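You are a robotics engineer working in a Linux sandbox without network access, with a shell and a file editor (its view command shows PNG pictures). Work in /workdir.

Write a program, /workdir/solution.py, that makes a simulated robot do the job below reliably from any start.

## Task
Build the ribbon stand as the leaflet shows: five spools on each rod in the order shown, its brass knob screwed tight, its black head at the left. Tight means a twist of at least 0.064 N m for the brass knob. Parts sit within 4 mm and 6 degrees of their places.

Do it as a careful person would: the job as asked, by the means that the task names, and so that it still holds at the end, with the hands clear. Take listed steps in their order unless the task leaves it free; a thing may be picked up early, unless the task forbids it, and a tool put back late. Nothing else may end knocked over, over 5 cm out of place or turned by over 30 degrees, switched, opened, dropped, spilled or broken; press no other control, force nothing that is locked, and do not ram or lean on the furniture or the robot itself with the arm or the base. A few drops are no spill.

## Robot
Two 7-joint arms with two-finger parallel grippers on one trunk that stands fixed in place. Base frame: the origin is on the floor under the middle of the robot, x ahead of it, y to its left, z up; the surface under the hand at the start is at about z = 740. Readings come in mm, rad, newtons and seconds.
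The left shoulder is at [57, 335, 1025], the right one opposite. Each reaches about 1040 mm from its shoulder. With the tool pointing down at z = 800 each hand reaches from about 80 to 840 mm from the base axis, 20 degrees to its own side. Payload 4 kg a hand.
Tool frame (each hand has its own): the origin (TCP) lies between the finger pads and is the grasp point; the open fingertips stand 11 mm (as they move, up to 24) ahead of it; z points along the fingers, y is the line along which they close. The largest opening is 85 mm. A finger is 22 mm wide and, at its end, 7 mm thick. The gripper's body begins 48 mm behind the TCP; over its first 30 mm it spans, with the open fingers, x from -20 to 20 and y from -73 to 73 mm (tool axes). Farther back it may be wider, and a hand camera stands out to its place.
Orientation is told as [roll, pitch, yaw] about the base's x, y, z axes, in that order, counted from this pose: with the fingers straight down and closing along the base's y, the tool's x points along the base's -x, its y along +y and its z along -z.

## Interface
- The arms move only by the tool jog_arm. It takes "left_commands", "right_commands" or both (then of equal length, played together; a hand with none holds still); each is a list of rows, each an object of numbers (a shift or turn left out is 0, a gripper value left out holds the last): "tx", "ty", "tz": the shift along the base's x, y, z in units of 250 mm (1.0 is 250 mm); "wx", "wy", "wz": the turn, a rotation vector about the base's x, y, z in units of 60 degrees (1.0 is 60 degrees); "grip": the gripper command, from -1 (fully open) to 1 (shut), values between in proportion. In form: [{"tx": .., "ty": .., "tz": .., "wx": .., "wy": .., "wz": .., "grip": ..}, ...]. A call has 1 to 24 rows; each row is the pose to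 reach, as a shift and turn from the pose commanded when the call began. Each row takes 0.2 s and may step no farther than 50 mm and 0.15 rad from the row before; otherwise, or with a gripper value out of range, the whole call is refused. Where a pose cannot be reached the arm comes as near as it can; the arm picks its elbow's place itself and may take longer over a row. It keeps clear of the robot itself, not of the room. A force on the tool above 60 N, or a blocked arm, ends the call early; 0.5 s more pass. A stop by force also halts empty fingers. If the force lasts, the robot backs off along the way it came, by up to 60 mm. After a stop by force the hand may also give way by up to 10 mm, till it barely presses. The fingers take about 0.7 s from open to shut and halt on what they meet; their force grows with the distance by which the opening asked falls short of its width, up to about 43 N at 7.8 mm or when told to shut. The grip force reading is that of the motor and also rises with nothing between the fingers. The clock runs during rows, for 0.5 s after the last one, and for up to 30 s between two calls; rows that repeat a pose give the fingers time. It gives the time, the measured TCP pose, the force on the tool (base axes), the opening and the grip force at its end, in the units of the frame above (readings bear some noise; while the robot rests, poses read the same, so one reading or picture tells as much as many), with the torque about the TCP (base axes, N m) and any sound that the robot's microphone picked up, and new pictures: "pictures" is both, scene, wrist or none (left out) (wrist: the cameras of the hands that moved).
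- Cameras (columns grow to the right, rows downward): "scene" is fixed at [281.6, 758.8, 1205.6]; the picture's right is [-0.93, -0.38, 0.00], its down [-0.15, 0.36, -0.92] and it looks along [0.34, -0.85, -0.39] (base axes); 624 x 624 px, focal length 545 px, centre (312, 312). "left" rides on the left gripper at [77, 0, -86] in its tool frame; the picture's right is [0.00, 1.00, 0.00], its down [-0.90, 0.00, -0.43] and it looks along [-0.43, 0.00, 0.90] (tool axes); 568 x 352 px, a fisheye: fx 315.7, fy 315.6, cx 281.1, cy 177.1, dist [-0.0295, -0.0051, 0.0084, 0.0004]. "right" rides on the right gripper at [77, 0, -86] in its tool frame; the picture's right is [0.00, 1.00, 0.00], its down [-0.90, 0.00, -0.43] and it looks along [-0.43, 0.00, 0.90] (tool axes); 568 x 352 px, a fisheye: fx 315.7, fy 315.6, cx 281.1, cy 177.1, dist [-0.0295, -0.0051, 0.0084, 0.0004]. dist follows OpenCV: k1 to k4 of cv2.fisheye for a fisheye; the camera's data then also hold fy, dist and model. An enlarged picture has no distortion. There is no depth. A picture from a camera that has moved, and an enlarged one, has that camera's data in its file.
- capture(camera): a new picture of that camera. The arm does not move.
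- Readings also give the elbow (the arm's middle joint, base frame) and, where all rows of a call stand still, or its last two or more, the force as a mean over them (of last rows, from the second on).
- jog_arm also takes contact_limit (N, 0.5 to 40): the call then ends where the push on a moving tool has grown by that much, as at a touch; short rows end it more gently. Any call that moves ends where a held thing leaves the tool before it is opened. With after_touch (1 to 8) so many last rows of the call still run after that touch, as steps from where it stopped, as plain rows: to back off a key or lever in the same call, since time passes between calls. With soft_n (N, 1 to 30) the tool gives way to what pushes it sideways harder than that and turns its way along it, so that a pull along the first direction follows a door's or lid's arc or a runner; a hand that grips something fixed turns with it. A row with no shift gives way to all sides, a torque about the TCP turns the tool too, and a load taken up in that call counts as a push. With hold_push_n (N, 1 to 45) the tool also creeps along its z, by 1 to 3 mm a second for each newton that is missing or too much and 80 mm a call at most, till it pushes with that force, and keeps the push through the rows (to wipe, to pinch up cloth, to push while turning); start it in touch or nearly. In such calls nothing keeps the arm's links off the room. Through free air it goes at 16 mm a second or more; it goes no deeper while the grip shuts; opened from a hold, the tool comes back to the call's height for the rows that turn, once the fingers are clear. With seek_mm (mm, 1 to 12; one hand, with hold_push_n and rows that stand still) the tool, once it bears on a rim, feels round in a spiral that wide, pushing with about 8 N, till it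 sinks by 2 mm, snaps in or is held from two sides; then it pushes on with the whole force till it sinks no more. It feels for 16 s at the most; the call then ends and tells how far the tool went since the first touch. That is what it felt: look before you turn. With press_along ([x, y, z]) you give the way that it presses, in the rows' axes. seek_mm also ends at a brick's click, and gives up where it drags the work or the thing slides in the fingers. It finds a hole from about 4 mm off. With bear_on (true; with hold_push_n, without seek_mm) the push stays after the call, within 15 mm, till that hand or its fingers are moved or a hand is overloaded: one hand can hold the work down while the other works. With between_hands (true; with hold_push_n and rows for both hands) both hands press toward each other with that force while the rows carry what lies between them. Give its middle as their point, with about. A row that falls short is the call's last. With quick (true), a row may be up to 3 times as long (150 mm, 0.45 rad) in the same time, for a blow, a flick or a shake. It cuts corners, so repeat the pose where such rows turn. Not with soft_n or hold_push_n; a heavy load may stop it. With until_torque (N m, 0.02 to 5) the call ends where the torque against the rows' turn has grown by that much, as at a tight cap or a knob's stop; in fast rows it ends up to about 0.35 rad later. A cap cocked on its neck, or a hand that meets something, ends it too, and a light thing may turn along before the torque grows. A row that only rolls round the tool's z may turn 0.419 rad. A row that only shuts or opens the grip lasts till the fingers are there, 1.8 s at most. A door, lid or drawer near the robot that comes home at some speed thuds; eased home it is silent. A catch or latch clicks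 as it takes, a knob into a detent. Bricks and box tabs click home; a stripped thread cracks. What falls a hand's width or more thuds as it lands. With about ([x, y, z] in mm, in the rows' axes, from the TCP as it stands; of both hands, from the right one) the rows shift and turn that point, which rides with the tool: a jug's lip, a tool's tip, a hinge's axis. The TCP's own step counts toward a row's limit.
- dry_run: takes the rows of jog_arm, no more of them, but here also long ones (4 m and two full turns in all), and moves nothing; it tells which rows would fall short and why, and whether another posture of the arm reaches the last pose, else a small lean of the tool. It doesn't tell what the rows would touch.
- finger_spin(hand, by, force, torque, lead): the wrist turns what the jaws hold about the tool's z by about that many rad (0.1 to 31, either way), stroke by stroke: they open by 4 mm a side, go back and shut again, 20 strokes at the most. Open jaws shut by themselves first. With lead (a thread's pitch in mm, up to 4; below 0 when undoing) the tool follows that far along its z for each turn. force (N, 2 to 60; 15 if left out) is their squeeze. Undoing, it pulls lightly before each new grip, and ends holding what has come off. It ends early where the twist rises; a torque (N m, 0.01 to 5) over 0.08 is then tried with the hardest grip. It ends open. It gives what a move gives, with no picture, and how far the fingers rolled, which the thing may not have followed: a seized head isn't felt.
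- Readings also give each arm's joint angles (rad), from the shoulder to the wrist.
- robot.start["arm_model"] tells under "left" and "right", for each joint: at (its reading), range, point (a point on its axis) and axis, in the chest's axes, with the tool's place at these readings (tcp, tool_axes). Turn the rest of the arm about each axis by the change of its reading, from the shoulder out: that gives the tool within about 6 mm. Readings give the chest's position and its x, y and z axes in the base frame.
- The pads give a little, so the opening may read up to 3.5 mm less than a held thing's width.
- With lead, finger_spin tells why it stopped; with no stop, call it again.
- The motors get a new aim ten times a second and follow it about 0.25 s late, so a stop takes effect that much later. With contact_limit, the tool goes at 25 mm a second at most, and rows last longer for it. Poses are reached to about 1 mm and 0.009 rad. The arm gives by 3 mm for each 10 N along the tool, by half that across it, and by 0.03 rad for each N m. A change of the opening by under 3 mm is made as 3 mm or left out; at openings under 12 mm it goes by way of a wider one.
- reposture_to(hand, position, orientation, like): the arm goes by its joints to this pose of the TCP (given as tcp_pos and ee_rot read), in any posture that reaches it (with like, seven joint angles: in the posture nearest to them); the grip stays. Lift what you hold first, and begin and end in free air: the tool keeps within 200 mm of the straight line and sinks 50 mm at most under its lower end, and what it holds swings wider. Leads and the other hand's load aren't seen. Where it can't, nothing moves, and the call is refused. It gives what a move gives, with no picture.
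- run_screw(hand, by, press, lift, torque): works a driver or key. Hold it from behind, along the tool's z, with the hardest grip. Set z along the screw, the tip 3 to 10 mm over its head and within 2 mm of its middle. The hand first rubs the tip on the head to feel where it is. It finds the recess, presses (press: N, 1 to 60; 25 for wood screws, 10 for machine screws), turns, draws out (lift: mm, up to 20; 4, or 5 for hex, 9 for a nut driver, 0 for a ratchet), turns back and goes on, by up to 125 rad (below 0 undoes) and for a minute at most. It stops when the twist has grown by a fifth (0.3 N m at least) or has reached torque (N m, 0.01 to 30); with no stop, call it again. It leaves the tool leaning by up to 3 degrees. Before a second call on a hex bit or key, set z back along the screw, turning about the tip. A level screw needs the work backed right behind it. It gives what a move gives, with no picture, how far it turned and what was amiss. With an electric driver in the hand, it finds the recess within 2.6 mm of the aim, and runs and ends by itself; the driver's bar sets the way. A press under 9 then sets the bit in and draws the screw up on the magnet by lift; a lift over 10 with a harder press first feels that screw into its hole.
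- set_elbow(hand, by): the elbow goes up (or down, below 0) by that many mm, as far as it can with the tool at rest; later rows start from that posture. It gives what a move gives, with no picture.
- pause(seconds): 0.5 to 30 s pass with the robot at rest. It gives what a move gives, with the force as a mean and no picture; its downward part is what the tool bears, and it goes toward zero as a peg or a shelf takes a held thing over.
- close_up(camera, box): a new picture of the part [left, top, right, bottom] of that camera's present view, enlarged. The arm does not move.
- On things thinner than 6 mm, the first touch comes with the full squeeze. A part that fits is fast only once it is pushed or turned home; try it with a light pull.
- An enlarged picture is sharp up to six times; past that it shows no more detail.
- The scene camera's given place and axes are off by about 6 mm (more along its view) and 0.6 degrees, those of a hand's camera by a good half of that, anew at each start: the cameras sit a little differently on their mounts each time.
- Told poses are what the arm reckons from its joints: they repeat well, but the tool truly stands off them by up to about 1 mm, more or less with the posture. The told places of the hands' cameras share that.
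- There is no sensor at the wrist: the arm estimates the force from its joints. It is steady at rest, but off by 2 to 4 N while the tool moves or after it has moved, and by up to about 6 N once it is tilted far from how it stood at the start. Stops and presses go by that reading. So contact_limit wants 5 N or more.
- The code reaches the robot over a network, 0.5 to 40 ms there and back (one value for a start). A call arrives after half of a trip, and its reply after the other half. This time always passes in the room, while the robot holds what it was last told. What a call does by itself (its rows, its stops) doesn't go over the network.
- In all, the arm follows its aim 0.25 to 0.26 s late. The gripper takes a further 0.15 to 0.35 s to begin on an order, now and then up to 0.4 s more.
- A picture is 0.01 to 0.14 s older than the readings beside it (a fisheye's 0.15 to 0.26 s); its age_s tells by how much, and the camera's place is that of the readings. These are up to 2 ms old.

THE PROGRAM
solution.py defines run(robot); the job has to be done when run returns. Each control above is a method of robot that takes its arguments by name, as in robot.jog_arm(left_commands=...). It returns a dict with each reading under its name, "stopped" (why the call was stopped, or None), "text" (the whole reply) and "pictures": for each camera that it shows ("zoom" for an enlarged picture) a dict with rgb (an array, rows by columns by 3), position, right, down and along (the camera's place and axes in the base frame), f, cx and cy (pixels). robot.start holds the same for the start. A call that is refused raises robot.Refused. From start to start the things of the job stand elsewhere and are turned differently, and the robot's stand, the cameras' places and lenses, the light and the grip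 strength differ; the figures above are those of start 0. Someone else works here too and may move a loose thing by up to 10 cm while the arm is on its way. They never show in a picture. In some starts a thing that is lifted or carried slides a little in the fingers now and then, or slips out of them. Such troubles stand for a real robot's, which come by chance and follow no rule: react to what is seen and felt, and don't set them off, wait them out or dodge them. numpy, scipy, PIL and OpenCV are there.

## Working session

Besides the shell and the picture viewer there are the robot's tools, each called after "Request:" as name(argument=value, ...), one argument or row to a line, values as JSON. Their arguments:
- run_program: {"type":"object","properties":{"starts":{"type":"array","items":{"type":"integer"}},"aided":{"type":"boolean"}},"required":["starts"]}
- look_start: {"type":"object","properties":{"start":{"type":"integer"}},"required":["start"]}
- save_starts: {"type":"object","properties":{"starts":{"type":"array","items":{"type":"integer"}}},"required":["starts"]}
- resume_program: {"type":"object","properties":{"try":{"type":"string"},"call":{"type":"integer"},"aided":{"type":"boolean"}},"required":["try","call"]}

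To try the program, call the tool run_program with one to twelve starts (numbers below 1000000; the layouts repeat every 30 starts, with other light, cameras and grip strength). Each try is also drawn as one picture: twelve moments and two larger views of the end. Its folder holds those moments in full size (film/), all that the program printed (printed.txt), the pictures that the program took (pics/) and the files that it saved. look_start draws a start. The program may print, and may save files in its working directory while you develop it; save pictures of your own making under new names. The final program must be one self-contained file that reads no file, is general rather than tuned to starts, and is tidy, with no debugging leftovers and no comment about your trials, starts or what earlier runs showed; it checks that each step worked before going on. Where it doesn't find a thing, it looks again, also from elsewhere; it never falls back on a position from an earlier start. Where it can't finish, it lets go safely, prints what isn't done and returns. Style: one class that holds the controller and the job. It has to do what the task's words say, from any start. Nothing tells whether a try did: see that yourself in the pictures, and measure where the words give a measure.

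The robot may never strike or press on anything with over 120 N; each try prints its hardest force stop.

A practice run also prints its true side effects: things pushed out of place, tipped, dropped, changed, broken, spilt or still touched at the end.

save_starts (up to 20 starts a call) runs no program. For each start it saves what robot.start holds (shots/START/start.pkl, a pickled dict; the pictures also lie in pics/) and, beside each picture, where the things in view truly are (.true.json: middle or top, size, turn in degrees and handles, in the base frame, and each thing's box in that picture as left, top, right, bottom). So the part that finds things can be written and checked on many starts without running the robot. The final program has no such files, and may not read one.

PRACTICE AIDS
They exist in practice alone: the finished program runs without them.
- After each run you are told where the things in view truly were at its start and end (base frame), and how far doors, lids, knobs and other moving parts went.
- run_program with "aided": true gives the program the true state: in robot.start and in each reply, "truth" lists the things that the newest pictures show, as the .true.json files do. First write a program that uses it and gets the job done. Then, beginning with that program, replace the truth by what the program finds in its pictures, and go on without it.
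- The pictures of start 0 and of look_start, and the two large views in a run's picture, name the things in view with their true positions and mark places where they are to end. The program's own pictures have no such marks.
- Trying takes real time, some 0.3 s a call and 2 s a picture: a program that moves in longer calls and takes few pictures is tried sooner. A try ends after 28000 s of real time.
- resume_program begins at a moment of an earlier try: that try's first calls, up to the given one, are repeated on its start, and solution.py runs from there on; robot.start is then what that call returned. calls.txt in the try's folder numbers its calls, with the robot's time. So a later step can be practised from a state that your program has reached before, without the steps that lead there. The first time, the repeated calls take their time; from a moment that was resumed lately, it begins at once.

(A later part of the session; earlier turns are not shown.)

```bash
cd /workdir && ls && wc -l src/* && cat src/00_head* src/10_eyes*
```

```text
build.py
core.py
dev.py
e1.py
e10.py
e11.py
e12.py
e13.py
e2.py
e3.py
e4.py
e5.py
e6.py
e7.py
e8.py
e9.py
ed.py
kin0.py
leaflets.pkl
lg.py
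lib0.py
mont.py
off.py
pics
plotl.py
qs.py
rect.py
runs
s1.py
shots
shp.py
solution.py
src
src_v1
src_v2
src_v3
src_v4
st.py
start0
t.py
t1.py
t10.py
t11.py
t12.py
t13.py
t14.py
t15.py
t16.py
t17.py
t18.py
t19.py
t2.py
t20.py
t21.py
t22.py
t23.py
t24.py
t3.py
t4.py
t5.py
t6.py
t7.py
t8.py
t9.py
truth.py
tv.sh
tw.sh
twin.py
v
  446 src/00_head.py
  151 src/10_eyes.py
  126 src/12_find.py
  173 src/15_arms.py
   76 src/20_plan.py
  432 src/30_job.py
 1404 total
"""Builds the ribbon stand of the leaflet: two panels, two rods with five spools each, two knobs.

Lengths are in mm and poses are 4 x 4 matrices in the robot's base frame. A round part has its
origin in the middle of its underside and z along its axis. The base has its origin in the middle
of its top, x to the right and y to the rear; a panel has the same axes, with its origin between
the shoulders that rest on the base.
"""
from functools import lru_cache
from itertools import product
from types import SimpleNamespace

import cv2
import numpy as np
from scipy.ndimage import map_coordinates
from scipy.optimize import least_squares
from scipy.spatial.transform import Rotation

TABLE = 740.0
BENCH = ((330, 930), (-680, 620))
UP = np.array([0.0, 0.0, 1.0])
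SIDE = {"left": 1, "right": -1}
UPPER_ARM, FOREARM, HAND = 421.0, 314.0, 310.0

# A knob's height on its rod after the first stroke of the wrist and when it is home; the stroke and its advance.
STARTED, SEATED = 148.0, 143.0
STROKE, SINK = 5.2, 0.83

# The leaflet: for each rod its name, the height and depth of its notches, and its spools from the head on.
ROWS = [("front rod", (-40, 51), ("red", "orange", "yellow", "green", "teal")),
        ("rear rod", (40, 106), ("black", "blue", "purple", "pink", "white"))]

# Colours of the ribbons, as multiples of the mat's red, green and blue.
RIBBONS = {
    "red": (1.22, 0.42, 0.45), "orange": (1.34, 0.86, 0.54), "yellow": (1.32, 1.18, 0.56),
    "green": (0.54, 0.94, 0.53), "teal": (0.39, 0.88, 0.95), "black": (0.41, 0.39, 0.41),
    "blue": (0.46, 0.57, 1.12), "purple": (0.82, 0.46, 1.02), "pink": (1.32, 0.97, 1.15),
    "white": (1.33, 1.28, 1.35),
}


# ---- Poses

def pose(p=(0, 0, 0), turn=(0, 0, 0)):
    T = np.eye(4)
    T[:3, :3], T[:3, 3] = Rotation.from_rotvec(turn).as_matrix(), p
    return T


def yawed(x, y, z, yaw):
    return pose((x, y, z), (0, 0, yaw))


def aimed(p, tilt, bearing=0.0):
    """The tool at p, pointing down and tilted by so many degrees toward the bearing, where its camera is."""
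    return yawed(*p, bearing) @ pose(turn=(0, -np.radians(tilt), 0)) @ pose(turn=(np.pi, 0, 0))


def raised(T, height):
    return pose(height * UP) @ T


def drawn_back(T, distance):
    return T @ pose(-distance * UP)


def shifted(T, frame, step):
    """T after a shift and turn, given as six numbers in the axes of a frame."""
    return frame @ pose(step[:3], step[3:]) @ inverse(frame) @ T


def apply(T, points):
    return np.asarray(points, float) @ np.swapaxes(T[..., :3, :3], -1, -2) + (
        T[:3, 3] if T.ndim == 2 else T[..., None, :3, 3])


def inverse(T):
    return np.linalg.inv(T)


def turn_between(A, B):
    return Rotation.from_matrix(B[:3, :3] @ A[:3, :3].T).as_rotvec()


def length(v):
    return np.linalg.norm(v, axis=-1)


def apart(A, B):
    return length(A[..., :3, 3] - B[..., :3, 3])


def unit(v):
    return v / np.maximum(length(v), 1e-9)[..., None]


def heading(v):
    return np.arctan2(v[..., 1], v[..., 0])


def wrap(angle):
    return (angle + np.pi) % (2 * np.pi) - np.pi


def straight(A, B, pitch=40.0):
    """Poses on the straight way from A to B, without A."""
    turn = turn_between(A, B)
    count = int(max(apart(A, B) / pitch, length(turn) / 0.13)) + 1
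    return [pose(A[:3, 3] + s * (B - A)[:3, 3], s * turn) @ pose(-A[:3, 3]) @ A
            for s in np.arange(1, count + 1) / count]


# ---- The arm with its elbow up, for places of the wrist that are counted from the shoulder

def forearm(wrist):
    """The forearm's axes: z along it, x down and y to the left."""
    reach = length(wrist)
    slope = np.arccos(wrist[..., 2] / reach) + np.arccos(
        np.clip((FOREARM ** 2 + reach ** 2 - UPPER_ARM ** 2) / (2 * FOREARM * reach), -1, 1))
    angles = np.stack([heading(wrist), slope], -1)
    return Rotation.from_euler("ZY", angles.reshape(-1, 2)).as_matrix().reshape(*wrist.shape, 3)


def wrist_joints(wrist, tools):
    """The swing, the bend and the twist of the wrist for these tool poses."""
    M = np.swapaxes(forearm(wrist), -1, -2) @ tools[..., :3, :3]
    return np.stack([heading(M[..., 2]), np.arccos(np.clip(M[..., 2, 2], -1, 1)), -heading(M[..., 2, :])], -1)


def within_reach(wrist):
    """The wrist's place, shifted level so that the arm is neither stretched out nor has its elbow over the shoulder."""
    radius, z = length(wrist[..., :2])[..., None], wrist[..., 2:]
    near = np.maximum(330, 100 + np.sqrt(np.maximum(FOREARM ** 2 - (408 - z) ** 2, 0)))
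    far = np.sqrt(np.maximum(724 ** 2 - z ** 2, 1))
    return np.concatenate([wrist[..., :2] * np.clip(radius, near, far) / radius, z], -1)


# ---- Shapes
# A solid is (pose, half sizes, round). An edge sample is (point, tangent, two directions that have to face
# the camera for it to show, by how much); a flank sample is (point on a cylinder's axis, axis, a radius).

def circle(radius, count=24):
    a = np.arange(count) * 2 * np.pi / count
    return radius * np.c_[np.cos(a), np.sin(a), 0 * a]


def rings(radii, z):
    return np.concatenate([circle(r, 16) + z * UP for r in radii])


def grid(xs, ys, zs=0.0):
    return np.stack(np.meshgrid(xs, ys, zs, indexing="ij"), -1).reshape(-1, 3).astype(float)


def box(xs, ys, zs):
    span = np.array([xs, ys, zs], float)
    return pose(span.mean(1)), np.ptp(span, axis=1) / 2, False


def drum(radius, low, high):
    return box((-radius, radius), (-radius, radius), (low, high))[:2] + (True,)


def placed(T, solids):
    return [(T @ P, half, is_round) for P, half, is_round in solids]


def gap(solids, points, beyond=30.0):
    """Distance from each point to the nearest solid, below zero inside it, and no more than beyond."""
    flat = points.reshape(-1, 3)
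    least = np.full(len(flat), beyond)
    x, y, z = np.ascontiguousarray(flat.T)
    for T, half, is_round in solids:
        mid, span = T[:3, 3], np.abs(T[:3, :3]) @ half + beyond
        near = np.flatnonzero(z < mid[2] + span[2])
        near = near[(np.abs(x[near] - mid[0]) < span[0]) & (np.abs(y[near] - mid[1]) < span[1])]
        if len(near):
            q = np.abs((flat[near] - mid) @ T[:3, :3])
            q = np.c_[length(q[:, :2]), q[:, 2]] - half[1:] if is_round else q - half
            least[near] = np.minimum(least[near], length(np.maximum(q, 0)) + np.minimum(q.max(1), 0))
    return least.reshape(points.shape[:-1])


def skin(solids, pitch=11.0):
    """Points all over the surface of these solids."""
    points = []
    for T, half, is_round in solids:
        lattice = grid(*[np.linspace(-1, 1, int(2 * h / pitch) + 2) for h in half])
        lattice = lattice[np.abs(lattice).max(1) == 1]
        if is_round:
            lattice[:, :2] = unit(lattice[:, :2]) * np.abs(lattice[:, :2]).max(1, keepdims=True)
        points.append(apply(T, lattice * half))
    return np.concatenate(points)


def edge(points, tangents, first, second, margin=0.0):
    return np.stack(np.broadcast_arrays(points, tangents, first, second, margin * UP), 1)


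def ring(radius, z, face, side=0, count=32):
    """A circle seen from above (face 1) or below (-1): its near side (1), its far side (-1) or all of it."""
    out = circle(1, count)
    return edge(radius * out + z * UP, np.cross(UP, out), face * UP, side * out if side else face * UP, 0.2 * (not side))


def rim(radius, z, face, count=32):
    """The end of a cylinder, where it forms the outline."""
    return np.concatenate([ring(radius, z, face, -1, count), ring(radius, z, -face, 1, count)])


def line(a, b, first, second=None, pitch=4.0, inset=1.5):
    """A straight marking on a face, or the corner between two faces, given by their normals."""
    a, b = np.array(a, float), np.array(b, float)
    along = np.linspace(inset, length(b - a) - inset, max(2, int(length(b - a) / pitch)))
    looks = [(first, first, 0.2)] if second is None else [(first, -second), (-first, second), (first, second, 0.35)]
    return np.concatenate([edge(a + along[:, None] * unit(b - a), unit(b - a), *look) for look in looks])


def rectangle(x, y, half_x, half_y, z=0.0, face=1, wall=False, inset=1.5):
    corners = np.array([(1, -1, 0), (1, 1, 0), (-1, 1, 0), (-1, -1, 0)]) * (half_x, half_y, 0) + (x, y, z)
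    return np.concatenate([line(a, b, face * UP, np.cross(unit(b - a), UP) if wall else None, inset=inset)
                           for a, b in zip(corners, np.roll(corners, -1, 0))])


def shape(solids, edges=(), flanks=()):
    return SimpleNamespace(
        solids=solids, edges=np.concatenate([np.zeros((0, 5, 3)), *edges]),
        flanks=np.reshape([[z * UP, UP, (radius, 0, 0)] for radius, low, high, pitch in flanks
                           for z in np.arange(low, high, pitch)], (-1, 3, 3)))


def part(kind, name, T, *parts):
    """A thing of the job: its pose (None while it is missing), where it may be then, and what is mounted on it."""
    return SimpleNamespace(kind=kind, name=name, T=T, guesses=[], parts=list(parts))


def capped(thing):
    return any(mounted.kind == "knob" for mounted in thing.parts)


def shape_of(thing):
    """A thing's shape, with all that is mounted on it. Under a knob the spools have play, so their edges don't count."""
    own = SHAPES["white spool" if thing.name == "white" else thing.kind]
    whole = SimpleNamespace(**vars(own))
    for mounted in thing.parts:
        inner = shape_of(mounted)
        whole.solids = whole.solids + placed(mounted.T, inner.solids)
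        for name in ("flanks",) if mounted.kind == "spool" and capped(thing) else ("edges", "flanks"):
            samples = getattr(inner, name) @ mounted.T[:3, :3].T
            samples[:, 0] += mounted.T[:3, 3]
            setattr(whole, name, np.concatenate([getattr(whole, name), samples]))
    return whole


def panel_shape():
    right = np.array([1.0, 0, 0])
    corners = np.array([(0, y, z) for y, z in (
        (-64, 0), (-64, 69), (-50.5, 69), (-47.5, 65), (-47.5, 44), (-32.5, 44), (-32.5, 65), (-29.5, 69),
        (-13.5, 69), (18, 123), (29.5, 123), (32.5, 119), (32.5, 99), (47.5, 99), (47.5, 119), (50.5, 123),
        (64, 123), (64, 0))])
    normals = np.cross(right, unit(np.diff(corners, axis=0)))
    faces = [line(a + 4.5 * s * right, b + 4.5 * s * right, s * right, n)
             for a, b, n in zip(corners, corners[1:], normals) for s in (-1, 1)]
    across = [line(c - 4.5 * right, c + 4.5 * right, m, n, pitch=1.5)
              for c, m, n in zip(corners[1:], normals, normals[1:])]
    blocks = [box((-4.5, 4.5), ys, zs) for ys, zs in (
        ((-64, 64), (0, 44)), ((-64, -48.5), (0, 69)), ((-31.5, 64), (0, 69)), ((18, 64), (0, 99)),
        ((18, 31.5), (0, 123)), ((48.5, 64), (0, 123)), ((-48, 48), (-16, 0)))]
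    slope = pose((0, 14.3, 89), (-0.528, 0, 0)), np.array([4.5, 14, 31]), False
    return shape(blocks + [slope], faces + across)


def finger_edges(s):
    seen = unit(np.array([1, -0.3 * s, -1]))
    return [line((x, s * y, -25), (x, s * y, 5), seen, pitch=2) for x, y in ((-11, 42.6), (11, 44), (11, 49.1))] + [
        line((-6, s * 42.6, 10.5), (6, s * 42.6, 10.5), seen, pitch=1),
        line((10.3, s * 43.1, 7.9), (10.3, s * 48.6, 7.9), seen, pitch=0.5, inset=0.5)]


def hand_solids(opening):
    """Body, camera, wrist and then the fingers with their linkage, in the tool's frame."""
    tip, w = 24 - 13 * (opening / 85) ** 2.6, opening / 2
    solids = [box((-22, 22), (-42, 42), (-130, -55)), box((-56, -20), (-25, 25), (-112, -68)),
              box((20, 105), (-20, 20), (-125, -88)), box((20, 95), (-48, 48), (-175, -135)),
              drum(47, -360, -130)]
    for s in (-1, 1):
        solids += [box((-11, 11), (s * w, s * (w + 7)), (tip - 38, tip)),
                   box((-9, 9), (s * (w + 5), s * (w + 13)), (tip - 40, tip - 14)),
                   box((-14, 14), (s * (w + 2), s * (w + 24)), (tip - 62, tip - 40)),
                   box((-20, 20), (s * 10, s * (56 + opening / 5)), (-100, tip - 60))]
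    return solids


@lru_cache(maxsize=None)
def hand_skin(opening):
    solids = hand_solids(opening)
    points = skin(solids)
    return points[gap(solids, points) > -1]


SLOTS = [(x, y, half) for x in (-67, 67) for y, half in ((25, 23.5), (-38, 10.5))]
SPOOL_ENDS = [ring(r, 11 + 11 * f, f, side, count) for f in (1, -1) for r, side, count in ((26.8, -1, 32), (6, 0, 16))]
SHAPES = {
    "spool": shape([drum(26, 0, 22)], SPOOL_ENDS + [
        ring(r, 11 + z * f, f, side, count) for f in (1, -1)
        for r, z, side, count in ((21.6, 11, 0, 32), (10.9, 11, 0, 20), (26.9, 9.7, 1, 32), (25.8, -9.4, 1, 32))],
        [(26, 5, 19, 6)]),
    "white spool": shape([drum(26, 0, 22)], SPOOL_ENDS + [ring(26.8, 11 - 11 * f, f, 1) for f in (1, -1)]),
    "knob": shape([drum(12, 0, 3), drum(7, 3, 16), drum(13.8, 16, 27), drum(12.5, 27, 28)],
                  [rim(13.3, 27.7, 1), rim(13.7, 16, -1), rim(12, 3, 1), rim(11.8, 0, -1)], [(7, 5, 15, 3), (13.9, 17, 27, 2)]),
    "rod": shape([drum(19, 0, 12), drum(7, 12, 25), drum(12, 25, 28), drum(5, 28, 142), drum(3, 142, 152)],
                 [rim(18.7, 11.5, 1), rim(18.8, 0, -1), rim(2.1, 152, 1, 12)],
                 [(19, 2, 11, 2), (5, 30, 140, 4), (2.9, 143, 150, 1.5)]),
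    "base": shape([box((-95, 95), (-75, 75), (-18, 0))],
                  [rectangle(x, y, 5, half) for x, y, half in SLOTS]
                  + [rectangle(0, -62.3, 30, 8), rectangle(0, 0, 95, 75, inset=10),
                     rectangle(0, 0, 95, 75, -18, -1, wall=True, inset=10)]),
    "panel": panel_shape(),
    "groove": shape([box((-19, 19), (-60, 60), (-22, 8))]),
    "leaflet": shape([box((-148, 148), (-210, 210), (-80, 0))], [rectangle(0, 0, 148, 210, inset=10)]),
    "fingers": shape([], finger_edges(-1) + finger_edges(1)),
}


# ---- Looks

def ramp(value, low, high):
    return np.clip((value - low) / (high - low), 0, 1)


def trait(name, colours):
    red, blue = colours[..., 0], colours[..., 2]
    warmth = (red - blue) / (red + blue + 0.1)
    if name == "light":
        return np.minimum(colours.min(-1), 1.4)
    if name.endswith("thing"):
        grey = colours.mean(-1)
        return np.max([ramp(np.ptp(colours, axis=-1) / (grey + 0.05), 0.035, 0.07), ramp(grey, 1.15, 1.3),
                       ramp(grey, 0.7, 0.5)], axis=0)
    if name == "dark":
        return ramp(colours.max(-1), 0.8, 0.6) * ramp(np.abs(warmth), 0.2, 0.1)
    if name == "brass":
        return np.maximum(ramp(warmth, 0.04, 0.12), ramp(colours.min(-1), 1.15, 1.25))
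    return ramp(warmth, -0.05, -0.2) if name == "blue" else ramp(warmth, 0.05, 0.13)


def on_panel(points, xs=(0,)):
    return np.array([(x, y, z + 22) for x in xs for y, z in points], float)


PANEL_WOOD = [(56, 116), (24, 116), (58, 92), (38, 92), (10, 92), (-22, 62), (-56, 62), (0, 62), (30, 62), (58, 62)]
PANEL_AIR = [(-12, 92), (-35, 92), (-58, 92), (0, 116), (-25, 116), (-56, 116), (74, 116), (74, 62), (-74, 62)]

# How each part can lie: its pose over the table, whether its yaw shows, the least score of a find, and the
# marks that it is found by, as (trait, weight, points over the table).
LIES = {
    "base": [(pose(18 * UP), True, 0.9, [
        ("wood", 1, np.r_[grid([-84, -45, 0, 45, 84], [-40, 0, 35, 66], 18), grid([-84, -50, 50, 84], [-66], 18)]),
        ("wood", -0.7, np.r_[grid([-106, 106], [-60, -20, 20, 60], 18), grid([-80, -30, 30, 80], [-86, 86], 18)]),
        ("dark", 0.3, grid([-67, 67], [-38, 10, 25, 40], 18)),
        ("blue", 0.6, grid([-26, -13, 0, 13, 26], [-62], 18))])],
    "panel": [(pose(22 * UP), True, 0.7, [
        ("solid wood", 1, on_panel(PANEL_WOOD)), ("solid wood", -0.5, on_panel(PANEL_WOOD, (-16, 16))),
        ("solid wood", -0.5, on_panel(PANEL_AIR)), ("dark", 0.8, grid([-13, 13], [-50, -25, 0, 25, 50], 30)),
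        ("dark", -0.4, grid([-13, 13], [-72, 72], 30))])],
    "spool": [(pose(), False, 0.4, [("light", 1, rings([8.3], 22)), ("light", -1, rings([0, 2.5], 22)),
                                    ("light", 0.5, rings([24], 22)), ("light", -0.5, rings([31], 22))])],
    "rod": [(pose(), False, 0.35, [("dark", 1, rings([11, 16], 10)), ("dark", -1, rings([24, 29], 10))])],
    "knob": [(pose(), False, 0.45, [("brass", 1, rings([4, 10], 28)), ("brass", -1, rings([22, 27], 28))])],
    "leaflet": [(pose((74, 0, 131), (0, -np.pi / 3, 0)), True, 0.3, [
        ("thing", weight, np.concatenate([grid([0.58 * z - ahead], ys, z) for z in (20, 60)]))
        for weight, ahead, ys in ((1, 0, range(-190, 191, 20)), (-0.5, 0, (-240, -225, 225, 240)),
                                  (-0.5, 25, range(-190, 191, 20)))])],
}


# ---- Grasps

def grasp(tool, width, opening, run_in, cost=0.0):
    """The tool's pose on a part, the width that it grips, its opening before and the length of its approach."""
    return SimpleNamespace(tool=tool, width=width, opening=opening, run_in=run_in, cost=cost)


GRASPS = {
    "spool": [grasp(aimed((-4, 0, 25), 42), 53, 72, 55)],
    "knob": [grasp(aimed((0, 0, 27), 0), 27.5, 45, 45)],
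    "screwing": grasp(aimed((0, 0, 181), 0), 27.5, 60, 40),
    "panel": [grasp(aimed((0, 15, 91), tilt, np.pi / 2), 9, 30, 60, abs(tilt - 10) / 100)
              for tilt in range(-30, 51, 10)],
    "rod": [grasp(aimed((0, 0, 164), 0), 6, 30, 30), grasp(aimed((-8, 0, 166), 30), 6, 30, 30)],
    "loaded rod": [grasp(aimed((-4, 0, 90), tilt), 53, 72, 55, abs(tilt - 70) / 100) for tilt in (60, 70, 80, 88)],
    "base": [grasp(aimed((x, 25 - s * tilt / 4, 19 + tilt / 10), tilt, s * np.pi / 2), 23, 30, 40)
             for x in (-85.3, 85.3) for s in (-1, 1) for tilt in (0, 20)],
}

# The poses, in a part's own frame, in which it looks the same.
SPINS = np.array([yawed(0, 0, 0, np.radians(a)) for a in range(0, 360, 10)])
TURNS = {"spool": np.r_[SPINS, pose(22 * UP, (np.pi, 0, 0)) @ SPINS], "knob": SPINS, "rod": SPINS,
         "panel": SPINS[:1], "base": SPINS[:1]}

# Tool poses from which a hand camera has a good view of the origin.
LOOKOUTS = np.r_[SPINS @ aimed((-20, 0, 230), 10), SPINS @ aimed((-130, 0, 230), 40)]
CAMERA = np.array([[77.0, 0, -86]])
PARKED = {hand: aimed((450, 570 * side, TABLE + 280), 10) for hand, side in SIDE.items()}


class RibbonStand:
    """The controller of both arms and their cameras, and the job."""

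    class Setback(Exception):
        """A step didn't go as it should."""

    def __init__(self, robot):
        self.robot = robot
        self.reading = robot.start
        chest = pose(robot.start["chest position"])
        chest[:3, :3] = np.transpose(robot.start["chest axes"])
        self.shoulder = {hand: apply(chest, (60, 335 * side, 0)) for hand, side in SIDE.items()}
        self.mount = {hand: pose() for hand in SIDE}
        self.mat = {}
        names = [("base", "base"), *[(kind, kind) for kind in ("panel", "rod", "knob")] * 2,
                 *[("spool", colour) for colour in RIBBONS]]
        self.things = [part(kind, name, None) for kind, name in names]
        self.base = self.things[0]
        self.fixtures = []
        self.hand = "left"
        self.held = None

    def tool(self, hand):
        T = pose(self.reading[hand + "_tcp_pos"])
        T[:3, :3] = Rotation.from_euler("xyz", self.reading[hand + "_ee_rot"]).as_matrix() * (-1, 1, -1)
        return T

    def joints(self, hand):
        return self.reading[hand + "_joint angles"]

    def opening(self, hand):
        return self.reading[hand + "_width"]

    def standing(self):
        """The things whose places are known and which aren't in a hand."""
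        return [thing for thing in self.things if thing.T is not None and not (self.held and thing is self.held.thing)]

    def solids(self, *left_out):
        """All that is known to stand on the table."""
        things = [thing for thing in self.things if thing.T is not None and not any(thing is t for t in left_out)]
        return self.fixtures + [solid for thing in things for solid in placed(thing.T, shape_of(thing).solids)]

    # ---- Cameras

    def view(self, hand):
        """A hand camera's newest picture, with the fingers in front of it and its colours relative to the mat."""
        picture = self.reading["pictures"][hand]
        told = pose(picture["position"])
        told[:3, :3] = np.transpose([picture["right"], picture["down"], picture["along"]])
        view = SimpleNamespace(hand=hand, told=told, lens=picture, rgb=picture["rgb"].astype(np.float32),
                               tool=self.tool(hand), fingers=placed(self.tool(hand), hand_solids(self.opening(hand))[5:]))
        view.blind = np.zeros(view.rgb.shape[:2], np.uint8)
        load = self.held.thing if self.held and hand == self.hand else None
        for T, half, _ in view.fingers + (placed(load.T, shape_of(load).solids) if load else []):
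            corners = apply(T, grid(*[(-h - 1, h + 1) for h in half]))
            cv2.fillConvexPoly(view.blind, cv2.convexHull(self.project(view, corners).astype(np.int32)), 1)
        seen = self.sample(view, grid(np.arange(350, 850, 8), np.arange(-560, 520, 8), TABLE))
        seen = seen[np.isfinite(seen[:, 0])]
        if hand in self.mat:
            seen = seen[np.abs(unit(seen) - unit(self.mat[hand])).max(1) < 0.03]
        mat = np.median(seen, axis=0) if len(seen) > 20 else self.mat.get(hand, np.full(3, 170.0))
        self.mat.setdefault(hand, mat)
        view.rgb /= mat.astype(np.float32)
        return view

    def camera(self, view):
        return view.told @ self.mount[view.hand]

    def project(self, view, points):
        T, lens = self.camera(view), view.lens
        v = (points - T[:3, 3]) @ T[:3, :3]
        r = np.maximum(length(v[..., :2]), 1e-6)
        angle = np.minimum(np.arctan2(r, v[..., 2]), 1.4)
        spread = angle * np.polyval([*lens["dist"][::-1], 1], angle ** 2)
        return v[..., :2] * (spread / r)[..., None] * (lens["f"], lens["fy"]) + (lens["cx"] - 0.5, lens["cy"] - 0.5)

    @staticmethod
    def in_frame(view, pixels):
        return ((pixels > 2) & (pixels < np.array(view.blind.shape[::-1]) - 3)).all(-1)

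    def sample(self, view, points):
        """The colours seen toward these points, NaN where the picture doesn't show them."""
        pixels = self.project(view, points)
        seen = self.in_frame(view, pixels)
        seen[seen] = view.blind[tuple(np.rint(pixels[seen]).astype(int).T[::-1])] == 0
        colours = np.full(points.shape, np.nan, np.float32)
        colours[seen] = self.colours(view, pixels[seen])
        return colours

    @staticmethod
    def colours(view, pixels):
        at = np.moveaxis(pixels[..., ::-1], -1, 0)
        return np.stack([map_coordinates(view.rgb[..., c], at, order=1, mode="nearest") for c in range(3)], -1)

    # ---- Fitting a part's edges to pictures

    def visible_edges(self, view, form, T, others):
        """Points and tangents, in the part's frame, of the outlines and markings that this view shows."""
        eye = apply(inverse(T), self.camera(view)[:3, 3])
        facing = np.einsum("nij,nj->in", form.edges[:, 2:4], unit(eye - form.edges[:, 0]))
        shows = facing.min(0) > length(form.edges[:, 4])
        centre, axis, radius = form.flanks[:, 0], form.flanks[:, 1], length(form.flanks[:, 2])[:, None]
        aside = unit(np.cross(axis, eye - centre))
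        away = np.cross(aside, axis)
        sine = np.minimum(radius / ((eye - centre) * away).sum(1, keepdims=True), 1)
        edges = np.concatenate([form.edges[shows, :2]] + [
            np.stack([centre + radius * (sine * away + s * np.sqrt(1 - sine ** 2) * aside), axis], 1) for s in (-1, 1)])
        sight = unit(eye - edges[:, 0])
        keep = (np.abs((edges[:, 1] * sight).sum(1)) < 0.985) & self.in_frame(view, self.project(view, apply(T, edges[:, 0])))
        edges, sight = edges[keep], sight[keep]
        steps = np.minimum(np.r_[2:40:2, 40:260:4], length(eye - edges[:, 0])[:, None] - 25)
        rays = edges[:, None, 0] + sight[:, None] * steps[..., None]
        keep = gap(form.solids, rays, 2.0).min(1) > -0.5
        keep &= gap(list(others) + view.fingers * bool(form.solids), apply(T, rays), 2.0).min(1) > 0.5
        return edges[keep]

    def combs(self, models, T, frame, steps, reach):
        """For each edge sample: the contrast on a line across it, how each step moves it there, its pixels per mm."""
        contrast, slope, scale = [], [], []
        for view, model in models:
            points = model[:, 0]
            pixels = self.project(view, apply(T, points))
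            along = unit(self.project(view, apply(T, points + 0.1 * model[:, 1])) - pixels)
            normal = along[:, ::-1] * (1, -1)
            comb = pixels[:, None] + np.arange(-reach - 0.75, reach + 0.8, 0.5)[:, None] * normal[:, None]
            colours = sum(self.colours(view, comb + s * along[:, None]) for s in (-0.6, 0.6)) / 2
            contrast.append(length(colours[:, 3:] - colours[:, :-3]))
            moved = self.project(view, apply(np.array([shifted(T, frame, 0.01 * step) for step in steps]), points))
            slope.append(100 * ((moved - pixels) * normal).sum(2).T)
            scale.append(view.lens["f"] / length(apply(T, points) - view.told[:3, 3]))
        return np.concatenate(contrast), np.concatenate(slope), np.concatenate(scale)

    @staticmethod
    def best_shift(contrast, slope, span):
        """Coarse search, over the three freedoms that show most, for the shift that meets the strongest edges."""
        moves = np.abs(slope).mean(0) * span
        tries = np.zeros((1, slope.shape[1]))
        for k in np.argsort(-moves)[:3]:
            count = int(min(moves[k] * 1.5, 7))
            values = span * np.arange(-count, count + 1) / max(count, 1)
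            tries = (tries[:, None] + values[:, None] * np.eye(slope.shape[1])[k]).reshape(-1, slope.shape[1])
        wide = 2 * int(moves.max() / 7) + 1
        contrast = cv2.blur(cv2.dilate(np.minimum(contrast, 0.35), np.ones((1, wide), np.uint8)), (3, 1))
        at = np.rint(2 * tries @ slope.T).astype(int) + contrast.shape[1] // 2
        inside = np.clip(at, 0, contrast.shape[1] - 1)
        met = contrast[np.arange(len(slope)), inside] * (at == inside)
        return tries[np.argmax(met.mean(1) * (1 - 0.03 * (tries ** 2).sum(1)))]

    def fit(self, views, form, T, slack, others=(), frame=None):
        """Moves a shape till its edges lie on those of the pictures.

        slack tells how far off the pose may be, in mm and rad along and about the axes of the frame, which are
        level if none is given. Returns the pose and the share of its visible edges that were found, which is NaN
        if too few are in view.
        """
        if frame is None:
            frame = pose(apply(T, np.mean(form.edges[:, 0], axis=0)))
        steps = np.diag(slack)[np.flatnonzero(slack)]
        start, x = T, np.zeros(len(steps))
        for stage, (span, reach) in enumerate(((1, 40), (0.25, 12), (0, 3), (0, 2), (0, 2))):
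            if stage in (0, 2):
                models = [(view, self.visible_edges(view, form, T, others)) for view in views]
                models = [(view, model) for view, model in models if len(model) > 10]
            if not models:
                return start, np.nan
            contrast, slope, scale = self.combs(models, T, frame, steps, reach)
            if span:
                x = x + self.best_shift(contrast, slope, span)
            else:
                peak = contrast[:, 1:-1].argmax(1) + 1
                before, top, after = (contrast[np.arange(len(peak)), peak + k] for k in (-1, 0, 1))
                found = (top >= before) & (top >= after) & (top > 0.07)
                miss = peak / 2 - reach + 0.25 * (before - after) / np.minimum(before - 2 * top + after, -1e-6) * found
                allowed, change = np.maximum(1 if len(views) == 1 else 1.4, 0.5 * scale), 0 * x
                for width in (2.0, 1.0, 0.6, 0.6):
                    weight = found * np.minimum(top / 0.2, 1) / (1 + ((miss - slope @ change) / allowed / width) ** 2) ** 2
                    weighted = slope.T * weight / allowed ** 2
                    change = np.linalg.solve(weighted @ slope + np.eye(len(x)), weighted @ miss - x)
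                x = x + change
            T = shifted(start, frame, x @ steps)
        return T, np.mean(found & (np.abs(miss - slope @ change) < allowed))

    def locate(self, views, thing, T, reach=7):
        """Fits a thing that rests near this pose. Its height is known, so a fitted one only takes up camera errors."""
        turns = thing.kind in ("base", "panel") or abs(T[2, 2]) < 0.9
        fitted, share = self.fit(views, shape_of(thing), T, (reach, reach, 1, 0, 0, 0.009 * reach * turns),
                                 self.solids(thing))
        return raised(fitted, T[2, 3] - fitted[2, 3]), share

    @staticmethod
    def best(fits):
        return max(fits, key=lambda fit: np.nan_to_num(fit[1]))
```

```bash
cd /workdir && cat src/12_find* src/15_arms*
```

```text
    # ---- Finding the parts

    def candidates(self, views, lie, area, count):
        """The poses in this area (x range, y range) that best meet the marks of a part that lies so."""
        rest, has_yaw, least, marks = lie
        cell = 3.0 if has_yaw else 2.0
        half = int(max(length(points[:, :2]).max() for _, _, points in marks) / cell) + 2
        xs, ys = (np.arange(low - half * cell, high + half * cell, cell) for low, high in area)
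        layers = {}
        for z in {z for _, _, points in marks for z in points[:, 2]}:
            colours = np.array([self.sample(view, grid(xs, ys, TABLE + z)) for view in views])
            seen = np.isfinite(colours[..., 0])
            for name in {name for name, _, points in marks if z in points[:, 2]}:
                shown = trait(name, colours)
                fused = (np.where(seen, shown, 1).min(0) if name.startswith("solid")
                         else np.nansum(shown, axis=0) / np.maximum(seen.sum(0), 1))
                fused = np.where(seen.any(0), fused, 1.0 if name == "light" else 0.3)
                layers[name, z] = fused.reshape(len(xs), len(ys)).astype(np.float32)
        yaws = np.radians(np.arange(0, 360, 5)) if has_yaw else [0.0]
        scores = np.zeros((len(yaws), len(xs), len(ys)), np.float32)
        for score, yaw in zip(scores, yaws):
            kernels = {key: np.zeros((2 * half + 1, 2 * half + 1), np.float32) for key in layers}
            for name, weight, points in marks:
                cells = np.rint(apply(yawed(0, 0, 0, yaw), points)[:, :2] / cell).astype(int) + half
                for (i, j), z in zip(cells, points[:, 2]):
                    kernels[name, z][i, j] += weight / len(points)
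            score += sum(cv2.filter2D(layers[key], -1, kernels[key]) for key in layers)
        best = np.pad(scores.max(0)[half:-half, half:-half], half)
        found = []
        while len(found) < count and best.max() > least:
            i, j = np.unravel_index(best.argmax(), best.shape)
            found.append(yawed(xs[i], ys[j], TABLE, yaws[scores[:, i, j].argmax()]) @ rest)
            cv2.circle(best, (int(j), int(i)), int(24 / cell), 0, -1)
        return found

    def ribbon(self, views, T):
        """The name of the colour that a spool's upper face shows, or None if it doesn't look like a spool."""
        names, shades = list(RIBBONS), np.array(list(RIBBONS.values()))
        ring, rims = (np.concatenate([self.sample(view, apply(T, rings(radii, 22))) for view in views])
                      for radii in ([14, 18], [8.4, 24]))
        ring, rims = ring[np.isfinite(ring[:, 0])], rims[np.isfinite(rims[:, 0])]
        if min(len(ring), len(rims)) < 10:
            return None
        ring, rims = np.median(ring, axis=0), np.median(rims, axis=0)
        if rims.min() < 0.75 or rims.min() < 0.72 * rims.max():
            return None
        misses = 3 * length(unit(shades) - unit(ring)) + 0.5 * np.abs(shades.mean(1) / 1.3 - ring.mean() / rims.mean())
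        return names[misses.argmin()]

    def calibrate(self, views):
        """Finds how the hand cameras sit on their mounts: from spools and slots in several views, and the fingers."""
        sights, marks, far, near = [], [], [], []
        for view in views:
            for T in self.candidates([view], LIES["spool"][0], BENCH, 12):
                T, share = self.fit([view], SHAPES["spool"], T, (3, 3, 0, 0, 0, 0))
                if share > 0.7 and self.ribbon([view], T):
                    sights.append((view, apply(T, 22 * UP), 22))
        for T in self.candidates(views, LIES["base"][0], BENCH, 1):
            for view in views:
                seen, share = self.fit([view], SHAPES["base"], T, (8, 8, 4, 0, 0, 0.06))
                slots = apply(seen, [(x, y, 0) for x, y, _ in SLOTS])
                if share > 0.6:
                    sights += [(view, slot, 18) for slot in slots[np.isfinite(self.sample(view, slots)[:, 0])]]
        for view, point, height in sights:
            same = [k for k, mark in enumerate(marks) if length(mark - point) < 20]
            if not same:
                marks.append(np.r_[point[:2], TABLE + height])
            far.append((view, same[0] if same else len(marks) - 1, self.project(view, point)))
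        marks = np.reshape(marks, (-1, 3))

        def misses(x):
            self.mount = {hand: pose(3 * v[:3], 0.006 * v[3:]) for hand, v in zip(SIDE, np.split(x[:12], 2))}
            points = marks + np.c_[x[12:].reshape(-1, 2), np.zeros(len(marks))]
            return np.concatenate([x[:12]] + [2 * (self.project(view, points[k]) - pixel) for view, k, pixel in far]
                                  + [2 * (self.project(view, pads) - pixels).ravel() for view, pads, pixels in near])

        x = least_squares(misses, np.zeros(12 + 2 * len(marks)), loss="soft_l1").x
        misses(x)
        pads = grid([0], [-43, 43], [-20, 8])
        for view in views:
            T, share = self.fit([view], SHAPES["fingers"], view.tool, (3, 3, 3, 0, 0, 0), frame=view.tool)
            if share > 0.85:
                near.append((view, apply(view.tool, pads), self.project(view, apply(T, pads))))
        misses(least_squares(misses, x, loss="soft_l1").x)

    def find_leaflet(self, views):
        """Notes where the leaflet leans behind the parts, so that the hands keep off it."""
        fits = [self.fit(views, SHAPES["leaflet"], T, (18, 18, 0, 0, 0, 0.06), frame=pose(apply(T, (-148, 0, 0))))
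                for T in self.candidates(views, LIES["leaflet"][0], ((650, 1000), (-350, 350)), 8) if T[0, 0] > 0]
        if fits:
            self.fixtures += placed(self.best(fits)[0], SHAPES["leaflet"].solids)

    @staticmethod
    def lies(thing):
        """How a thing may lie. A rod that stands with parts on it is known by the topmost of them."""
        if thing.kind == "rod" and thing.parts:
            top = thing.parts[-1]
            _, _, least, marks = LIES[top.kind][0]
            return [(pose(), False, 0.7 * least, [(name, weight, apply(top.T, at)) for name, weight, at in marks])]
        return [(rest, has_yaw, least * (0.5 if thing.parts else 1), marks) for rest, has_yaw, least, marks in LIES[thing.kind]]

    def missing(self):
        return [thing for thing in self.things if thing.T is None]

    def lose(self, thing, *guesses):
        thing.guesses, thing.T = [*guesses, thing.T], None

    def detect(self, views):
        """Gives each missing thing the pose at which these views show it best, if they do."""
        finds, spots = [], {}
        for thing in self.missing() if views else ():
            key = thing.kind, len(thing.parts)
            if key not in spots:
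                count = 6 + 10 * (thing.kind in ("spool", "knob"))
                spots[key] = [T for lie in self.lies(thing) for T in self.candidates(views, lie, BENCH, count)]
            for T in thing.guesses + spots[key]:
                if thing.kind != "spool" or self.ribbon(views, T) == thing.name:
                    slack = 6, 6, 0, 0, 0, 0.1 * (thing.kind in ("base", "panel"))
                    T, share = self.fit(views, shape_of(thing), T, slack, self.solids())
                    free = gap(self.fixtures, apply(T, shape_of(thing).edges[:, 0].mean(0))) > 8
                    if free and share > (0.35 if thing.kind == "spool" else 0.5):
                        finds.append((share, thing, T))
        for _, thing, T in sorted(finds, key=lambda find: -find[0]):
            if thing.T is None and all(apart(other.T, T) > 20 for other in self.standing()):
                thing.T = T

    # ---- Moving the arms

    def follow(self, ways, opening=None, look=False, **options):
        """Leads each hand through its poses, and tells whether that went without a stop."""
        rows = max(map(len, ways.values())) + 2 * look
        ways = {hand: way + way[-1:] * (rows - len(way)) for hand, way in ways.items()}
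        for first in range(0, rows, 24):
            commands = {hand + "_commands": self.rows(self.tool(hand), way[first:first + 24], opening)
                        for hand, way in ways.items()}
            self.obey(self.robot.jog_arm, pictures="wrist" if look and first + 24 >= rows else "none",
                      **commands, **options)
            ends = [(self.tool(hand), way[:first + 24][-1]) for hand, way in ways.items()]
            if self.reading["stopped"] or any(apart(*end) > 12 or length(turn_between(*end)) > 0.05 for end in ends):
                return False
        return True

    @staticmethod
    def rows(start, way, opening):
        rows, last = [], np.zeros(3)
        for T in way:
            turn = turn_between(start, T)
            last = min((turn, turn - 2 * np.pi * unit(turn)), key=lambda v: length(v - last))
            values = np.r_[(T - start)[:3, 3] / 250, last / np.radians(60)]
            rows.append(dict(zip(("tx", "ty", "tz", "wx", "wy", "wz"), values.tolist())))
            if opening is not None:
                rows[-1]["grip"] = float(np.clip(1 - 2 * opening / 85, -1, 1))
        return rows

    def obey(self, control, **arguments):
        """Calls one of the robot's controls and keeps track of what the hand holds."""
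        try:
            self.reading = control(**arguments)
        except self.robot.Refused as refusal:
            raise self.Setback(f"the robot refused a move ({refusal})") from refusal
        if self.held:
            thing = self.held.thing
            thing.T = self.tool(self.hand) @ self.held.T
            if "left the tool" in (self.reading["stopped"] or "") or self.opening(self.hand) < self.held.grip.width - 4:
                thing.T[2, 3] = self.held.origin[2, 3]
                self.lose(thing, self.held.goal)
                self.held = None
                raise self.Setback(f"the {thing.name} slipped out of the fingers")

    def glide(self, goal, pitch=40.0, **options):
        """The working hand goes straight to a pose. Tells whether it got there."""
        return self.follow({self.hand: straight(self.tool(self.hand), goal, pitch)}, **options)

    def glance(self, goal):
        """The working hand goes straight toward a pose, and returns its view from where it got."""
        if not self.glide(goal, 20, look=True):
            self.glide(self.tool(self.hand), look=True)
        return self.view(self.hand)

    def set_opening(self, opening):
        self.follow({self.hand: [self.tool(self.hand)]}, opening)

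    def wrist(self, hand, tools):
        return tools[..., :3, 3] - HAND * tools[..., :3, 2] - self.shoulder[hand]

    def twist(self, hand):
        """The twist that the wrist would have with the elbow up, counted on past half a turn as its joints are."""
        tool, joints = self.tool(hand), self.joints(hand)
        swing, _, twist = wrist_joints(self.wrist(hand, tool), tool)
        about = SIDE[hand] * (joints[4] + joints[6]) - swing
        return about + wrap(twist - about)

    def twist_at(self, hand, tool):
        return wrist_joints(self.wrist(hand, tool), tool)[2]

    def rolled(self, tool, twist):
        """This pose of the working hand, rolled about its own axis till the wrist has this twist."""
        return tool @ yawed(0, 0, 0, twist - self.twist_at(self.hand, tool))

    def way(self, hand, goal, height):
        """Poses that lead straight up or down to a height, across at that height, and on to the goal.

        Across, the wrist's joints turn evenly, so that they don't run into their limits and the wrist doesn't flip.
        """
        start = self.tool(hand)
        ends = np.array([raised(T, height - T[2, 3]) for T in (start, goal)])
        wrists = within_reach(self.wrist(hand, ends))
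        joints = wrist_joints(wrists, ends)
        joints[0, 2] = self.twist(hand) + wrap(joints[0, 2] - self.twist(hand))
        joints = np.clip(joints, (-2.2, 0.35, -2.8), (2.2, 1.8, 2.8))
        count = int(max(apart(*ends) / 12, np.abs(joints[1] - joints[0]).max() / 0.04)) + 2
        wrists = np.linspace(*wrists, count)
        turns = Rotation.from_euler("ZYZ", np.linspace(*joints, count) + (0, 0, np.pi)).as_matrix()
        tools = np.array([ends[0]] * count)
        for _ in range(6):
            wrists = within_reach(wrists + 0.6 * (height - tools[:, 2, 3:]) * UP)
            tools[:, :3, :3] = forearm(wrists) @ turns
            tools[:, :3, 3] = self.shoulder[hand] + wrists + HAND * tools[:, :3, 2]
        corners = [start, tools[0]]
        for T, after in zip(tools[1:], tools[2:]):
            if len(straight(corners[-1], after, 45)) > 1:
                corners.append(T)
        corners += [tools[-1], goal]
        return [T for A, B in zip(corners, corners[1:]) if apart(A, B) > 1 or length(turn_between(A, B)) > 0.01
                for T in straight(A, B, 45)] + [goal]

    def load(self):
        """Points all over the held thing, in the tool's frame."""
        return apply(self.held.T, skin(shape_of(self.held.thing).solids)) if self.held else np.zeros((0, 3))

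    def overhang(self):
        return length(self.load()).max(initial=20) - 20

    def clear_way(self, goal, opening):
        """The lowest way to the goal that leaves room round the hand and its load; else the roomiest.

        An empty hand stays high, and so does any hand while a thing is missing.
        """
        start, solids = self.tool(self.hand), self.solids(self.held and self.held.thing)
        points = np.r_[hand_skin(round(max(opening or 0, self.opening(self.hand)))), self.load()]
        wanted = min(25, self.room([start, goal], points, solids) - 1)
        lowest = (min if self.held else max)(start[2, 3], goal[2, 3])
        if (self.missing() or not self.held) and length((goal - start)[:2, 3]) > 80:
            lowest = max(lowest, TABLE + 200 + self.overhang())
        best = -np.inf, None
        for height in np.arange(lowest, max(lowest, TABLE + 380) + 1, 25):
            way = self.way(self.hand, goal, height)
            dense = [T for A, B in zip([start] + way, way) for T in straight(A, B, 14)]
            room = self.room(dense, points, solids)
            if room >= wanted:
                return way
            best = max(best, (room, way), key=lambda option: option[0])
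        return best[1]

    def stride(self, way, opening, look):
        """Leads the working hand along a way in stretches, raising the elbow wherever it has drifted aside."""
        for first in range(0, len(way), 12):
            if abs(self.joints(self.hand)[2]) > 0.6:
                self.obey(self.robot.set_elbow, hand=self.hand, by=200)
            if not self.follow({self.hand: way[first:first + 12]}, opening, look and first + 12 >= len(way)):
                return False
        return True

    def travel(self, goal, opening=None, look=False):
        """Brings the working hand to a pose in free air, if need be in a new posture, and returns its view."""
        for attempt in range(3):
            if attempt == 2 or abs(self.joints(self.hand)[4]) > 2.8 or self.joints(self.hand)[5] < -0.2:
                self.start_afresh()
            if self.stride(self.clear_way(goal, opening), opening, look):
                return self.view(self.hand) if look else None
            if self.reading["stopped"]:
                for thing in self.standing():
                    if length((thing.T - self.tool(self.hand))[:2, 3]) < 150:
                        self.lose(thing)
                raise self.Setback(f"the {self.hand} hand met something on its way")
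        raise self.Setback(f"the {self.hand} arm doesn't get there")

    def start_afresh(self):
        """Lifts the hand and leads the arm by its joints, a quarter of the way at a time, to an easy posture."""
        hand, side = self.hand, SIDE[self.hand]
        self.glide(raised(self.tool(hand), max(0, TABLE + 230 + self.overhang() - self.tool(hand)[2, 3])))
        easy = -side * heading(self.wrist(hand, self.tool(hand))), 0.3, 0, 1.4, 0, 1.4, 0
        for joints in np.linspace(self.joints(hand), easy, 5)[1:]:
            T = pose(self.shoulder[hand])
            for swing, bend, link in zip(joints[:6:2] * (-side, side, side), joints[1::2], (UPPER_ARM, FOREARM, HAND)):
                T = T @ yawed(0, 0, 0, swing) @ pose(turn=(0, bend, 0)) @ pose(link * UP)
            angles = Rotation.from_matrix((T @ yawed(0, 0, 0, side * joints[6]))[:3, :3] * (1, -1, -1)).as_euler("xyz")
            self.obey(self.robot.reposture_to, hand=hand, position=T[:3, 3].tolist(), orientation=angles.tolist(),
                      like=joints.tolist())

    def park(self):
        if apart(self.tool(self.hand), PARKED[self.hand]) > 10:
            self.travel(PARKED[self.hand])

    def use(self, hand):
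        if hand != self.hand:
            self.park()
            self.hand = hand
```

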